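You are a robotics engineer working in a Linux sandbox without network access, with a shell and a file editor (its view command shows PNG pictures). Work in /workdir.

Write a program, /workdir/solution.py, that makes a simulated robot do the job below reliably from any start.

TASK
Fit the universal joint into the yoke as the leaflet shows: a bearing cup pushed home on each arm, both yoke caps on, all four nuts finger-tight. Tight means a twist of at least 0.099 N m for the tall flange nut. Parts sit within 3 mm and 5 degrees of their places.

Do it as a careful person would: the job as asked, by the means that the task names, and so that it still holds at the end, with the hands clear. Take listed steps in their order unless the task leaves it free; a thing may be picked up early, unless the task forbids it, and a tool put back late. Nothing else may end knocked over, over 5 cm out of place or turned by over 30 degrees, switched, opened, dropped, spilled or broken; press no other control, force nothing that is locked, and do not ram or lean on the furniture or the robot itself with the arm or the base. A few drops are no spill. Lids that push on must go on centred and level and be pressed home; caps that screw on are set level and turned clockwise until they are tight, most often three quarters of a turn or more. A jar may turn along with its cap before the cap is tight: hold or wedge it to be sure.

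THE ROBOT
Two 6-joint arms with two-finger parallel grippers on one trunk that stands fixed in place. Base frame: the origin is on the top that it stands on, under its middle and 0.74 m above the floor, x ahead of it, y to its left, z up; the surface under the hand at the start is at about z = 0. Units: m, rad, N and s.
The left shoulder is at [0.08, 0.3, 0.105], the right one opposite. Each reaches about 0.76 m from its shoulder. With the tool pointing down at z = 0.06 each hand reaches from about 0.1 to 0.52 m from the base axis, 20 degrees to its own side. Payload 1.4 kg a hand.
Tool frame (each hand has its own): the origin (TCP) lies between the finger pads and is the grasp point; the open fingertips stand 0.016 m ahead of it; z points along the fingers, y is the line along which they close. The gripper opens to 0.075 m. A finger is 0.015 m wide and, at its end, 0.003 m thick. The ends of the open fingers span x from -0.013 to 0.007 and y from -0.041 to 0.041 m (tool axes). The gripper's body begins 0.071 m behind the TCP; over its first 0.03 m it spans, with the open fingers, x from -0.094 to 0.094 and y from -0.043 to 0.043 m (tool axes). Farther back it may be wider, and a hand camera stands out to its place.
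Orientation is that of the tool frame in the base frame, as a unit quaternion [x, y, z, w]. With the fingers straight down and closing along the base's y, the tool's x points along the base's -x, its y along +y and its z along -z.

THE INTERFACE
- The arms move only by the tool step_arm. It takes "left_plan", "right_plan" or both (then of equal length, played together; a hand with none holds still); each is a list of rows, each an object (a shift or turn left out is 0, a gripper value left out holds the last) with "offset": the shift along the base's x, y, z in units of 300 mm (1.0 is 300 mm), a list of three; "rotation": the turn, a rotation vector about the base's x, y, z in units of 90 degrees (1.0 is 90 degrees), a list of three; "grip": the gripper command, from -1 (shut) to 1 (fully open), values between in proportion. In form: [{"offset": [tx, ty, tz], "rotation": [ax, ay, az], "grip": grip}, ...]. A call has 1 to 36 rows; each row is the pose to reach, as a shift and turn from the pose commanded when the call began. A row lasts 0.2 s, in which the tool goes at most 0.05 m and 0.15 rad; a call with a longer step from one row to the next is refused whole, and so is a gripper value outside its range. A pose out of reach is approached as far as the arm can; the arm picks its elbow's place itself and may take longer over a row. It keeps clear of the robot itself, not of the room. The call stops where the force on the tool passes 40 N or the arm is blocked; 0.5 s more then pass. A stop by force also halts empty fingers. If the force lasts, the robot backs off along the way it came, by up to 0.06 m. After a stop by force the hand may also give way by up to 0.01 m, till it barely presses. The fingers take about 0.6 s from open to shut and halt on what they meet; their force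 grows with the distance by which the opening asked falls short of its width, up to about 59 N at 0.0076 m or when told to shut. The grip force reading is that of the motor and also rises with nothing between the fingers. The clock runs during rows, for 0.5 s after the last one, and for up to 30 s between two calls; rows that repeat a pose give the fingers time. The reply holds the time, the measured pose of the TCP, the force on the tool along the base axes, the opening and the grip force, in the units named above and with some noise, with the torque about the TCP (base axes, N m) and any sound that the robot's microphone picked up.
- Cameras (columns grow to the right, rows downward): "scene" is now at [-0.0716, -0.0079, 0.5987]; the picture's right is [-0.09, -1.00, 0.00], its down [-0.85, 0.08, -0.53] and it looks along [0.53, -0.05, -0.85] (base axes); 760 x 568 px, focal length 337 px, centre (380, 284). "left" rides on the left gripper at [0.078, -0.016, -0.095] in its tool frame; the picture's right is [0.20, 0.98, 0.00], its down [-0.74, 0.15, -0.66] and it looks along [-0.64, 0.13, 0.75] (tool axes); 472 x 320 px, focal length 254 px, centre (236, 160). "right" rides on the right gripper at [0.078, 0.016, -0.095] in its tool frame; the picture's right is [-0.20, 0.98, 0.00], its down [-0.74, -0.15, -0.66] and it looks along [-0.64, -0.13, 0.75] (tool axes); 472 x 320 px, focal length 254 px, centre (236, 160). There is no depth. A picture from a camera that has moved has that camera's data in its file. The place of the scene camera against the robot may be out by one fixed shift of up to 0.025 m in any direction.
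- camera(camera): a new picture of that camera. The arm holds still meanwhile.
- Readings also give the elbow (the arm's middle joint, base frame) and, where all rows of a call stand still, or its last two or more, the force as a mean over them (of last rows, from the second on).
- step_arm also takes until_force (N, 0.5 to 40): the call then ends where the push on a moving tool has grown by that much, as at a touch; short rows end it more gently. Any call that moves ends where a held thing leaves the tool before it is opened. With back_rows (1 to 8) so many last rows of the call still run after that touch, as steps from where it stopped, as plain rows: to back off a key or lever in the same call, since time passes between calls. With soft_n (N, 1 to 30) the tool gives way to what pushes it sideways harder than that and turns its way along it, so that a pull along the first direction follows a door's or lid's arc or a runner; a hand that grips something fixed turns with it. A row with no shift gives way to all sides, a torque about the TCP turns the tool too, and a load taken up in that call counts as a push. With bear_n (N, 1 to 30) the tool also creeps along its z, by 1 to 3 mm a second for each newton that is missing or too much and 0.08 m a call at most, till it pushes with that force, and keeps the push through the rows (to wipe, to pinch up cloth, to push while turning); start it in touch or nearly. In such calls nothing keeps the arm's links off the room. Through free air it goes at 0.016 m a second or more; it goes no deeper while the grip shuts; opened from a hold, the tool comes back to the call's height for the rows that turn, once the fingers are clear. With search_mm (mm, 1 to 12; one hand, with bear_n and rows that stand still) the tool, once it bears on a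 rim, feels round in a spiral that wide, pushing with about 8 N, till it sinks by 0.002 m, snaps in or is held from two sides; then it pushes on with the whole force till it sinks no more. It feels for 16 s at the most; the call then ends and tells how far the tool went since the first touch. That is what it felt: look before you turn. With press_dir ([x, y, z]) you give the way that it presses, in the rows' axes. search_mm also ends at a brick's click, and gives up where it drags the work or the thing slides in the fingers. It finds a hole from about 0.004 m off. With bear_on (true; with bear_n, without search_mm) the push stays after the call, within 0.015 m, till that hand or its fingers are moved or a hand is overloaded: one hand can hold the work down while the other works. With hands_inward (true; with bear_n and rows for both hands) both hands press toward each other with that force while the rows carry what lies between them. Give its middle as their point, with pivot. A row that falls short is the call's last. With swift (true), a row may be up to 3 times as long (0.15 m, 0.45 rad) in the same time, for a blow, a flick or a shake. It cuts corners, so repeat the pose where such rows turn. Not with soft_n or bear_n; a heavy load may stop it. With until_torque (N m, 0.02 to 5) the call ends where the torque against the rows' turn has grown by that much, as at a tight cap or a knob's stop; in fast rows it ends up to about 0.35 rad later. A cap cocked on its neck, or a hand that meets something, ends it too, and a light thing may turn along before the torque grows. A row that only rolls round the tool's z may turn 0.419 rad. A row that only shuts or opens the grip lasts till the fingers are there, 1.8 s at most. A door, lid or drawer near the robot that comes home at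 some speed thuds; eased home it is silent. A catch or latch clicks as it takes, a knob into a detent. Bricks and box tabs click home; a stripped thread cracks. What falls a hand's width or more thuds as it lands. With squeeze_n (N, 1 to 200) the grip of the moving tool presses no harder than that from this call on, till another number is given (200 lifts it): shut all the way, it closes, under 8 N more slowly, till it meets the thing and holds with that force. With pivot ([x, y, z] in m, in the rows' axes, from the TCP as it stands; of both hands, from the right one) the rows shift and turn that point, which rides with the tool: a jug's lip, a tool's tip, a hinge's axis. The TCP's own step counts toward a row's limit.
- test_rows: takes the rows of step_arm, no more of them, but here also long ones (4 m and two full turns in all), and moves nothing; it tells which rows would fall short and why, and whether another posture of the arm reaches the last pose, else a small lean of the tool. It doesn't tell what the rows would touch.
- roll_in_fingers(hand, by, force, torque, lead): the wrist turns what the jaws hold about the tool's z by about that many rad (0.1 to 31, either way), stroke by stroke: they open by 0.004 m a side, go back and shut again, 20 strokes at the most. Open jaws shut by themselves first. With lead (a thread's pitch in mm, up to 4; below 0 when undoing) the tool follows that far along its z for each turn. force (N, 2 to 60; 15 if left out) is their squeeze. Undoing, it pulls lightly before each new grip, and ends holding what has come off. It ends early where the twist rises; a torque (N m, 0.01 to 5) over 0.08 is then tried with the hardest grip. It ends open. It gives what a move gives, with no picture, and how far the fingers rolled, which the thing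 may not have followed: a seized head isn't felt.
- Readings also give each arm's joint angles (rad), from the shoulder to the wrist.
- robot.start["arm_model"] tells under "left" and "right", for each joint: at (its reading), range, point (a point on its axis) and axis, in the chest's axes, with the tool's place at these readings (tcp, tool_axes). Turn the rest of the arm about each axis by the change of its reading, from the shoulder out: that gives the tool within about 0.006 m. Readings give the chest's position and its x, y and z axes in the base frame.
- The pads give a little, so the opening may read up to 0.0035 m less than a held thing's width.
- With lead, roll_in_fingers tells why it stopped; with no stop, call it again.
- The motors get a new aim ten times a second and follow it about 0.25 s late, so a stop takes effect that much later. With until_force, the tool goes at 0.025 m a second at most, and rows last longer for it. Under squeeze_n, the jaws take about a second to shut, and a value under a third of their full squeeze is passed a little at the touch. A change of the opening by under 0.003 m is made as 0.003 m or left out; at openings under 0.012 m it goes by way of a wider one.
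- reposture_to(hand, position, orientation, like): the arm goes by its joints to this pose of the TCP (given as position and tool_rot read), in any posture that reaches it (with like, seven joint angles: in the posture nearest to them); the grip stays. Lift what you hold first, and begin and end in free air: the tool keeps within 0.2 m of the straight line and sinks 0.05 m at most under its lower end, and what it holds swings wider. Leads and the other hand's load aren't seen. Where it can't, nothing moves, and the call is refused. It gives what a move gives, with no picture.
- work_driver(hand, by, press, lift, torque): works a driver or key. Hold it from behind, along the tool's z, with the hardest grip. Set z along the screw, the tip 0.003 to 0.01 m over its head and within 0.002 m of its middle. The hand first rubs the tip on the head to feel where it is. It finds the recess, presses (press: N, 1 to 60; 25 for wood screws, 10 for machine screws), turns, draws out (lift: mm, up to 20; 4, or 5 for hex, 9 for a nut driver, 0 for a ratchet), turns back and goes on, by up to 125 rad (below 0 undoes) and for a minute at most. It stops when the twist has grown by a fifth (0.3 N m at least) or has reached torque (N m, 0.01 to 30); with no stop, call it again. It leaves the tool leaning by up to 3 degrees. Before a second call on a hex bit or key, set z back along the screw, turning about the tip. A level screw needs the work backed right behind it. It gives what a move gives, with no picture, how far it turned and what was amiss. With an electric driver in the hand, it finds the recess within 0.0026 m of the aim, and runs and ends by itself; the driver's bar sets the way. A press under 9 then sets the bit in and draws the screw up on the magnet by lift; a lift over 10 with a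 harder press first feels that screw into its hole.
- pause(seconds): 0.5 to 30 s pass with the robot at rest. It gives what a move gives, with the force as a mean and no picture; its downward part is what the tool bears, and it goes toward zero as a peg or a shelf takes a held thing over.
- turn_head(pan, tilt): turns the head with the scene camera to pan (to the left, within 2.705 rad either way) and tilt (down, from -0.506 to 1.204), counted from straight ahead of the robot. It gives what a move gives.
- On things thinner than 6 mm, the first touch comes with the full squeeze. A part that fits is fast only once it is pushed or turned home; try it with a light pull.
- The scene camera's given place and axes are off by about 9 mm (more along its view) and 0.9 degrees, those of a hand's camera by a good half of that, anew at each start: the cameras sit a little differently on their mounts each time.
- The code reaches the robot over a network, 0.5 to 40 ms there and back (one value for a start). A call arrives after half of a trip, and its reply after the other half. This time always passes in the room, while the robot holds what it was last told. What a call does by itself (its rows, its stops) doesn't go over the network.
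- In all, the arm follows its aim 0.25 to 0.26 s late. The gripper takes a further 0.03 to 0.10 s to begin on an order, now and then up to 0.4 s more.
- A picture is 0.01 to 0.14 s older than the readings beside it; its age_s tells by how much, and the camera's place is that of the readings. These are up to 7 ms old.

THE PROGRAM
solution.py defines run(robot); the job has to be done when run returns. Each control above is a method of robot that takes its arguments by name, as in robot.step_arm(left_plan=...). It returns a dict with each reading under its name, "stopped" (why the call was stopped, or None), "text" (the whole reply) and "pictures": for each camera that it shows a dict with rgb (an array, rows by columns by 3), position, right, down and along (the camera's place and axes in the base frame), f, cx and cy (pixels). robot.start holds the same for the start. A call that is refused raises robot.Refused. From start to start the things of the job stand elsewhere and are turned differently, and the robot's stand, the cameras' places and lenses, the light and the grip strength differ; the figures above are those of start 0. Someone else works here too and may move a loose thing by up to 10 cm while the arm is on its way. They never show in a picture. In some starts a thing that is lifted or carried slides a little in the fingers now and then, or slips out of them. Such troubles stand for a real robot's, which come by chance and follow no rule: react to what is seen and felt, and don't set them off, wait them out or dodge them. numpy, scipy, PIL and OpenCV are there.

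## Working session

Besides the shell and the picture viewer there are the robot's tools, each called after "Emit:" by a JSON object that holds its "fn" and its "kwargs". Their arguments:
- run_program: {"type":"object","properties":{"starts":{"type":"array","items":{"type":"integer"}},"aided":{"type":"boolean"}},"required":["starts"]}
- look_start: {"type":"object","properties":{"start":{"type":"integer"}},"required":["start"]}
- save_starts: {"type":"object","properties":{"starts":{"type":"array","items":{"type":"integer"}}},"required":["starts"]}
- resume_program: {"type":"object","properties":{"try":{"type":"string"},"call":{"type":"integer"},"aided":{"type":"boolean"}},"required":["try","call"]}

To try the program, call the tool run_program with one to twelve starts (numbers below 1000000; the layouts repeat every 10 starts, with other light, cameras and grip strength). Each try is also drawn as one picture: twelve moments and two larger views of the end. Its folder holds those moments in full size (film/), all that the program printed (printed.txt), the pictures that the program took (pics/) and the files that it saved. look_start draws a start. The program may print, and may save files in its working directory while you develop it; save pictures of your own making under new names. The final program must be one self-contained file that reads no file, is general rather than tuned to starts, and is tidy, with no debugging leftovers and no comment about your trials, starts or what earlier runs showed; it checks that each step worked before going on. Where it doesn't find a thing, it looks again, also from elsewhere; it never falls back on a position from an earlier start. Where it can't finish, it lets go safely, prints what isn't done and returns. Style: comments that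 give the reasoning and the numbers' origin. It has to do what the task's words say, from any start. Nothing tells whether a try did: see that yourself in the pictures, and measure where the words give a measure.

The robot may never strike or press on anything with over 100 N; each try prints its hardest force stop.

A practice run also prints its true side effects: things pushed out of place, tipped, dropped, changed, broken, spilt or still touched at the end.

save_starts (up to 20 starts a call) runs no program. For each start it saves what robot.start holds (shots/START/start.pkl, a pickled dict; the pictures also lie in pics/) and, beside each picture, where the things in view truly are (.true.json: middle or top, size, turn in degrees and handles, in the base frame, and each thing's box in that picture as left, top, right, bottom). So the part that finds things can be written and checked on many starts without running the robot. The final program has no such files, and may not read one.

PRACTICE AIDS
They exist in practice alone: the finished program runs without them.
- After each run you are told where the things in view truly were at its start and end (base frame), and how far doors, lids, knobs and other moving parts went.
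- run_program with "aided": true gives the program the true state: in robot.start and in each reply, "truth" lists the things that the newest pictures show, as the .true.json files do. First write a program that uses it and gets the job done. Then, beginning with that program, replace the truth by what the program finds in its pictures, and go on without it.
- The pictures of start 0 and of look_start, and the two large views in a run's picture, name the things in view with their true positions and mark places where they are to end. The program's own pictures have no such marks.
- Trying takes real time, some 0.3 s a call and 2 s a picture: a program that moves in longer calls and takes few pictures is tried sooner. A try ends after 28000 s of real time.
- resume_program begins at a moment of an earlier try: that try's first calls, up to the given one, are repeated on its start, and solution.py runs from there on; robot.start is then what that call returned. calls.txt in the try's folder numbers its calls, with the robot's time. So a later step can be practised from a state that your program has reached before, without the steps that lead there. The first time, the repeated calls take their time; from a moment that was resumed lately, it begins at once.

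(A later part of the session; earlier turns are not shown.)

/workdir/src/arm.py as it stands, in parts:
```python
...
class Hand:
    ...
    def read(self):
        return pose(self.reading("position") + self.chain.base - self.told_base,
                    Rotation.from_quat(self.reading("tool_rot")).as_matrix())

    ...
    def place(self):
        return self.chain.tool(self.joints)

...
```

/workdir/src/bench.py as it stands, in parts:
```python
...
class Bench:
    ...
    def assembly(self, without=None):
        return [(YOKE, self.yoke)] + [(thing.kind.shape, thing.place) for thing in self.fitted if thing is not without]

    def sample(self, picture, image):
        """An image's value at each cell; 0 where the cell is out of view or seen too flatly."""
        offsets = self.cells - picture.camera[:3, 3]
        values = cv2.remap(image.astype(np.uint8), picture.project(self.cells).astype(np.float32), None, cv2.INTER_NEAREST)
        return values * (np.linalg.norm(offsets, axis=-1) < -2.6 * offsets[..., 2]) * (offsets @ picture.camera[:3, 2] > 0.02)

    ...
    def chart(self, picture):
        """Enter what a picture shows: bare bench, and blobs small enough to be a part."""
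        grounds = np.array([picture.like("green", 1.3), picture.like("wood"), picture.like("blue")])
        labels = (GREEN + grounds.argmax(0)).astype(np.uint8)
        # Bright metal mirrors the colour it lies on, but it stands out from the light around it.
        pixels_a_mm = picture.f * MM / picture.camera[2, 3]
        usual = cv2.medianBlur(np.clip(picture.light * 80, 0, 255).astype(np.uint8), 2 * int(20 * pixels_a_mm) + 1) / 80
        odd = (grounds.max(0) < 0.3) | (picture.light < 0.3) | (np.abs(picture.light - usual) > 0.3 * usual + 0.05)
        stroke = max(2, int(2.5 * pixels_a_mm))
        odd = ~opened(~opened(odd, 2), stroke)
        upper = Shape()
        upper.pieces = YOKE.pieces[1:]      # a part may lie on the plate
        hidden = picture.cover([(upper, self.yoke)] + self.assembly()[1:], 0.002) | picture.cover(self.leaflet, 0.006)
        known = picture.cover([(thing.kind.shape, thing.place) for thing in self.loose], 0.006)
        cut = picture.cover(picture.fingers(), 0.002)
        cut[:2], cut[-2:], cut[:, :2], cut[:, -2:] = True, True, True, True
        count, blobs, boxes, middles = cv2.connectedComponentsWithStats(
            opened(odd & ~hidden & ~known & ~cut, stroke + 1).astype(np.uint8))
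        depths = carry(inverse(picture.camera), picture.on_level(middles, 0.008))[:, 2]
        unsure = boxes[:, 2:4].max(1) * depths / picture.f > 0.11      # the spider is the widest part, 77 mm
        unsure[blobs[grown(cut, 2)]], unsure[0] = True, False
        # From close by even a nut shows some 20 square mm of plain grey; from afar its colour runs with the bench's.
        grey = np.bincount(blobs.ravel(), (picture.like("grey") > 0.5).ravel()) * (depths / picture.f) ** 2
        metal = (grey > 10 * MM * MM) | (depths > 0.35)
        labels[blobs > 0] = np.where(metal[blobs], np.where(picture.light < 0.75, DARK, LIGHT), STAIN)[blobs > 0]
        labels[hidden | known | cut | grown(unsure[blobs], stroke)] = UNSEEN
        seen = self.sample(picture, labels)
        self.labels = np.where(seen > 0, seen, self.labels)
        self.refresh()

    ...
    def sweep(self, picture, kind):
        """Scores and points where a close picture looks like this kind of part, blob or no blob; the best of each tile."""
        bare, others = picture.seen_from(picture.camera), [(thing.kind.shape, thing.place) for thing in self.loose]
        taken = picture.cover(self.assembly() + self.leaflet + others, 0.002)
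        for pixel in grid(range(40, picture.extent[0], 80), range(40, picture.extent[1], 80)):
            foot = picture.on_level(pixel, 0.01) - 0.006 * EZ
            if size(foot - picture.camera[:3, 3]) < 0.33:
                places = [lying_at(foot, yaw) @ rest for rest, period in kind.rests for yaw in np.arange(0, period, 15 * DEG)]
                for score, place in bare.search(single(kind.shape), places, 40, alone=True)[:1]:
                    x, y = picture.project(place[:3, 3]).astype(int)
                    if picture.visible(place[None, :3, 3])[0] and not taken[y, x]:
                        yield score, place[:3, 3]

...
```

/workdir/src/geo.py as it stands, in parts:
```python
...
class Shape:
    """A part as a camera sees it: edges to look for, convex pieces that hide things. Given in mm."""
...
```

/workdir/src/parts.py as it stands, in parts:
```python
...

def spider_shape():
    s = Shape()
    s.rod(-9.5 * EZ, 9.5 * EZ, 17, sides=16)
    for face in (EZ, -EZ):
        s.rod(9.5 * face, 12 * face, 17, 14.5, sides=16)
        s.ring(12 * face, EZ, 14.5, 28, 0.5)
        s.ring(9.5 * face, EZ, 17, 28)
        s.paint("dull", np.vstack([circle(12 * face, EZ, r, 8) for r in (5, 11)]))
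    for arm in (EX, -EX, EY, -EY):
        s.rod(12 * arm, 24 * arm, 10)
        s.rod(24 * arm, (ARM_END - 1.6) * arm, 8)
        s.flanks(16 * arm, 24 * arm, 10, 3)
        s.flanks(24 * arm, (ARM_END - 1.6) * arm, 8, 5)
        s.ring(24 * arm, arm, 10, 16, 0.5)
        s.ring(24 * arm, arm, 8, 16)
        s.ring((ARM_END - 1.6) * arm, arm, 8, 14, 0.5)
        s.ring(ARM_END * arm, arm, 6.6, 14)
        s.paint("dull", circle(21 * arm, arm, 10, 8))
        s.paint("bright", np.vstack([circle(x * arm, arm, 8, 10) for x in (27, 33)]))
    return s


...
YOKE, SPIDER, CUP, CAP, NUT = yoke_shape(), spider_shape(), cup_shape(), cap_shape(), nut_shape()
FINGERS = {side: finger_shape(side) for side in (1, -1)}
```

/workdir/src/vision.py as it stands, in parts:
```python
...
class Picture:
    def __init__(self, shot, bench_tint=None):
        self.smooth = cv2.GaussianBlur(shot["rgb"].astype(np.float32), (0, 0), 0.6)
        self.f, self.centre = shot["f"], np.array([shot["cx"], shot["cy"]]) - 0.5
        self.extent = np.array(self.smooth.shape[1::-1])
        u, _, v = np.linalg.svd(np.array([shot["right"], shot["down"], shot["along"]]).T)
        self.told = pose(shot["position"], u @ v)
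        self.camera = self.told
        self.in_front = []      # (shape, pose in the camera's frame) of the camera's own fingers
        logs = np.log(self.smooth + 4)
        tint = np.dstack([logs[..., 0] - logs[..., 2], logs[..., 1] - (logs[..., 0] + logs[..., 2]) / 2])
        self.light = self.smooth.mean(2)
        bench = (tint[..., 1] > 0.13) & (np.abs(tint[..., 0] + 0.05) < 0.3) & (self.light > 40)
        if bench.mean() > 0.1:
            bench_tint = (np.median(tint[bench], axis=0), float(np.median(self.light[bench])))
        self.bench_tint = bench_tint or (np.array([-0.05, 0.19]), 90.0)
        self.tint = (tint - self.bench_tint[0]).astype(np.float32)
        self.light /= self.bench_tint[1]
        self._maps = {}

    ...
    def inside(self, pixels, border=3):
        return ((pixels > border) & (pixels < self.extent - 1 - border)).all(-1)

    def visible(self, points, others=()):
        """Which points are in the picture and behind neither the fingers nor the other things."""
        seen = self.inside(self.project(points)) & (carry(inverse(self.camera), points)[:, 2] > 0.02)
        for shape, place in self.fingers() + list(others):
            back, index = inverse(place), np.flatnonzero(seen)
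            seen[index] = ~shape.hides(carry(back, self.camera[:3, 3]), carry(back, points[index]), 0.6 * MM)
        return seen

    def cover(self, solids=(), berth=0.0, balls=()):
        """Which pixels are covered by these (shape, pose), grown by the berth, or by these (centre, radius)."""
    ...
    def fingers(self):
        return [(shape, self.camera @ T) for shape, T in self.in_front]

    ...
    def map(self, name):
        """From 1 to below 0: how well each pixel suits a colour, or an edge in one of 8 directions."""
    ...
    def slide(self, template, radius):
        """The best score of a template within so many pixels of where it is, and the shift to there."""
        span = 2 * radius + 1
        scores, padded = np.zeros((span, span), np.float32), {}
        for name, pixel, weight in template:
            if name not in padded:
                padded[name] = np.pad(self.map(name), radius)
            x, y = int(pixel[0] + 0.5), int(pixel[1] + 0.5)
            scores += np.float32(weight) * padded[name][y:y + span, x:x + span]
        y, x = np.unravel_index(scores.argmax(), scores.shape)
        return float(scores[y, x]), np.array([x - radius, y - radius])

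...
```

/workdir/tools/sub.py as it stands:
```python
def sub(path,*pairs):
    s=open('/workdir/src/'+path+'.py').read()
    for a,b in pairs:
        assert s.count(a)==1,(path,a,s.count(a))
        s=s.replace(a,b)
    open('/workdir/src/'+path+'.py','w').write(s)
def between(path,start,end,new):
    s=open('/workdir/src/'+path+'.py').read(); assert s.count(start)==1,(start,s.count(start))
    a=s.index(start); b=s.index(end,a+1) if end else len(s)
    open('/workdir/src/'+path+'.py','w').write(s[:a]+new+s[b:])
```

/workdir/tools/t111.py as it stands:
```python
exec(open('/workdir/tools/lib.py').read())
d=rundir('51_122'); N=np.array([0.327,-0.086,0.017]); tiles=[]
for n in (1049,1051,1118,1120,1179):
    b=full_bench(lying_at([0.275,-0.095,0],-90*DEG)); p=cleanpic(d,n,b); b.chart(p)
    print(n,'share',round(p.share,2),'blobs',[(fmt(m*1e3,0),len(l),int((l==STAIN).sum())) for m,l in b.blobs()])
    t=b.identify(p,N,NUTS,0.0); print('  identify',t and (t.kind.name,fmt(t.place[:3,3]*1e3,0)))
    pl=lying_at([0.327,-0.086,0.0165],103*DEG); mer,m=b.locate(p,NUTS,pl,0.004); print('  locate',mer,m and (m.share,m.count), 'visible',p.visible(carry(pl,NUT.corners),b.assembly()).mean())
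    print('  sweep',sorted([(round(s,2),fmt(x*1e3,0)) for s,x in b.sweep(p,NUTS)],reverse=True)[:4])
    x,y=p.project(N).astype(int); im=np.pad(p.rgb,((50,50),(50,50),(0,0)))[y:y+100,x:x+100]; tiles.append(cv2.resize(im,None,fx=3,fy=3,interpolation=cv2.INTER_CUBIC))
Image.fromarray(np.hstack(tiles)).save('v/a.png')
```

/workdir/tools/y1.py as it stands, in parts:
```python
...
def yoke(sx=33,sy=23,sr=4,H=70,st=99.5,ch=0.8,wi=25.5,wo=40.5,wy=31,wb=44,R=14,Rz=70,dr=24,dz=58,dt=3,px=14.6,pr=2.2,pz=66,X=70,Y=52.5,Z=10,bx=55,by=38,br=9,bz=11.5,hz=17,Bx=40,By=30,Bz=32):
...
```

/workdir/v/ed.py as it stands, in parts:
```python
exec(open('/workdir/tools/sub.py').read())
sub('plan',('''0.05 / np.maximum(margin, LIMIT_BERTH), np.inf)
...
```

View /workdir/v/a.png

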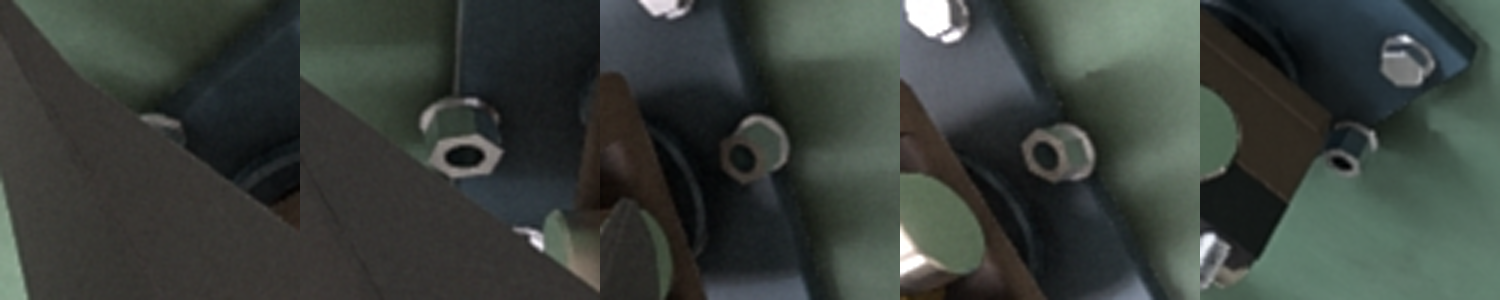

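```bash
cd /workdir && cat > v/e.py <<'EOF'
exec(open('/workdir/tools/sub.py').read())
sub('vision',
('''        self.in_front = []      # (shape, pose in the camera's frame) of the camera's own fingers
''','''        self.in_front = []      # (shape, pose in the camera's frame) of the camera's own fingers
        self.counting = True    # the pixels that count in a search
'''),
('''padded[name] = np.pad(self.map(name), radius)''','''padded[name] = np.pad(self.map(name) * self.counting, radius)'''))
sub('parts',
('''def spider_shape():''','''def above_plate(yoke):
    """The yoke without its plate, on which a part may lie."""
    s = Shape()
    s.pieces = yoke.pieces[1:]
    return s


def spider_shape():'''),
('''FINGERS = {side''','''YOKE_ABOVE_PLATE = above_plate(YOKE)
FINGERS = {side'''))
sub('bench',
('''    def sample(self''','''    def above_plate(self):
        return [(YOKE_ABOVE_PLATE, self.yoke)] + self.assembly()[1:]

    def sample(self'''),
('''        upper = Shape()
        upper.pieces = YOKE.pieces[1:]      # a part may lie on the plate
        hidden = picture.cover([(upper, self.yoke)] + self.assembly()[1:], 0.002)''','''        hidden = picture.cover(self.above_plate(), 0.002)'''),
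('''        taken = picture.cover(self.assembly() + self.leaflet + others, 0.002)
''','''        bare.counting = ~picture.cover(self.above_plate() + self.leaflet + others + picture.fingers(), 0.002)
'''),
('''if picture.visible(place[None, :3, 3])[0] and not taken[y, x]:''','''if picture.inside(np.array([x, y])) and bare.counting[y, x]:'''))
EOF
python3 v/e.py; sed -n '/^class Shape/,$p' src/geo.py; python3 tools/t111.py
```

```text
class Shape:
    """A part as a camera sees it: edges to look for, convex pieces that hide things. Given in mm."""

    def __init__(self):
        self.points, self.tangents = np.zeros((0, 3)), np.zeros((0, 3))
        self.weights, self.radii = np.zeros(0), np.zeros(0)
        self.pieces = []        # the corners and the face planes of each
        self.planes, self.first_plane, self.corners = np.zeros((0, 4)), [], np.zeros((0, 3))
        self.reach = 0.0
        self.spots, self.spot_colours = np.zeros((0, 3)), []

    def _edge(self, points, tangents, weight, radius=0.0):
        count = len(points)
        self.points = np.vstack([self.points, np.asarray(points) * MM])
        self.tangents = np.vstack([self.tangents, np.broadcast_to(unit(tangents), (count, 3))])
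        self.weights = np.r_[self.weights, np.full(count, weight)]
        self.radii = np.r_[self.radii, np.full(count, radius * MM)]

    def line(self, a, b, count, weight=1.0, radius=0.0):
        a, b = np.array(a, float), np.array(b, float)
        self._edge(a + np.outer((np.arange(count) + 0.7) / (count + 0.4), b - a), b - a, weight, radius)

    def ring(self, centre, axis, radius, count, weight=1.0, arc=(0, 360)):
        points = circle(centre, axis, radius, count, arc)
        self._edge(points, np.cross(axis, points - centre), weight)

    def flanks(self, a, b, radius, count, weight=1.0):
        """The two outlines of a cylinder; they move round it with the eye."""
        for side in (1, -1):
            self.line(a, b, count, weight, side * radius)

    def paint(self, colour, spots):
        """Points of the surface that have a telling colour."""
        self.spots = np.vstack([self.spots, np.array(spots, float) * MM])
        self.spot_colours += [colour] * len(spots)

    def solid(self, corners):
        corners = np.array(corners, float) * MM
        planes = np.unique(ConvexHull(corners).equations.round(7), axis=0)
        self.pieces.append((corners, planes))
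        self.first_plane.append(len(self.planes))
        self.planes, self.corners = np.vstack([self.planes, planes]), np.vstack([self.corners, corners])
        self.reach = np.linalg.norm(self.corners, axis=1).max()

    def block(self, xs, ys, zs):
        self.solid(grid(xs, ys, zs))

    def rod(self, a, b, radius, end_radius=None, sides=12):
        axis = np.subtract(b, a)
        self.solid(np.vstack([circle(a, axis, radius, sides), circle(b, axis, end_radius or radius, sides)]))

    def outline(self, eye):
        """Edge points as seen from the eye (in the part's frame)."""
        to_eye = eye - self.points
        to_eye -= self.tangents * (to_eye * self.tangents).sum(1, keepdims=True)
        sine = np.clip(np.abs(self.radii) / (np.linalg.norm(to_eye, axis=1) + 1e-9), 0, 1)[:, None]
        to_eye, radii = unit(to_eye), self.radii[:, None]
        return self.points + radii * np.sqrt(1 - sine ** 2) * np.cross(self.tangents, to_eye) + np.abs(radii) * sine * to_eye

    def hides(self, eye, points, margin):
        """Which points are behind or in a piece, grown by the margin, as seen from the eye."""
        if not len(points):
            return np.zeros(0, bool)
        depth = (points @ self.planes[:, :3].T + self.planes[:, 3] - margin).astype(np.float32)
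        slope = ((eye - points) @ self.planes[:, :3].T).astype(np.float32)
        with np.errstate(divide="ignore", invalid="ignore"):
            crossing = -depth / slope
        enter = np.maximum.reduceat(np.where(slope < 0, crossing, 0), self.first_plane, axis=1)
        leave = np.minimum.reduceat(np.where(slope >= 0, crossing, 1), self.first_plane, axis=1)
        return (np.maximum(enter, 0) < np.minimum(leave, 1)).any(1)

    def distance(self, points):
        """A lower bound of each point's distance from the part, below 0 inside it."""
        points = np.ascontiguousarray(points.T, np.float32)
        nearest = np.full(points.shape[1], np.inf, np.float32)
        for corners, planes in self.pieces:
            low, high = (limit.astype(np.float32)[:, None] for limit in (corners.min(0), corners.max(0)))
            distance = np.sqrt((np.maximum(np.maximum(low - points, points - high), 0) ** 2).sum(0))
            close = np.flatnonzero(distance <= np.maximum(nearest, 0))       # only there do the faces matter
            faces = (planes[:, :3].astype(np.float32) @ points[:, close] + planes[:, 3:].astype(np.float32)).max(0)
            distance[close] = np.where(distance[close] > 0, np.maximum(distance[close], faces), faces)
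            nearest = np.minimum(nearest, distance)
        return nearest
1049 share 0.96 blobs [('[324 -123 8]', 10, 10), ('[529 -45 8]', 7, 7)]
  identify None
  locate 0.0 None visible 0.15789473684210525
  sweep [(0.35, '[558 -50 11]'), (0.31, '[473 -146 11]'), (0.22, '[564 -33 11]'), (0.21, '[483 -52 11]')]
1051 share 0.81 blobs [('[531 -69 8]', 5, 5)]
  identify None
  locate 1.026894140461192 (0.7646866919786787, 73) visible 0.7105263157894737
  sweep [(0.35, '[519 -194 11]'), (0.33, '[535 -180 11]'), (0.3, '[324 -86 10]'), (0.24, '[569 -225 11]')]
1118 share 0.8 blobs [('[261 -51 8]', 7, 7), ('[319 -100 8]', 192, 29)]
  identify ('nut', '[328 -85 16]')
  locate 1.184019415261114 (0.8430232392567042, 91) visible 0.8157894736842105
  sweep [(0.26, '[281 -332 11]'), (0.21, '[478 -63 11]'), (0.21, '[477 -97 11]'), (0.21, '[472 -142 11]')]
1120 share 0.6 blobs [('[42 -325 8]', 6, 0), ('[330 -150 8]', 21, 21)]
  identify ('nut', '[329 -87 16]')
  locate 1.1762591809388536 (0.8786253840085406, 95) visible 0.8157894736842105
  sweep [(0.34, '[453 -248 11]'), (0.3, '[565 -223 11]'), (0.29, '[319 -85 11]'), (0.26, '[451 -254 11]')]
1179 share 0.7 blobs [('[195 -238 8]', 27, 0), ('[281 -23 8]', 57, 57), ('[320 -88 8]', 84, 0)]
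  identify ('nut', '[325 -88 16]')
  locate 1.034591262696382 (0.7151207081061568, 80) visible 0.8157894736842105
  sweep [(0.27, '[328 -95 11]'), (0.26, '[488 45 11]'), (0.2, '[479 -6 11]'), (0.14, '[335 -69 11]')]
```

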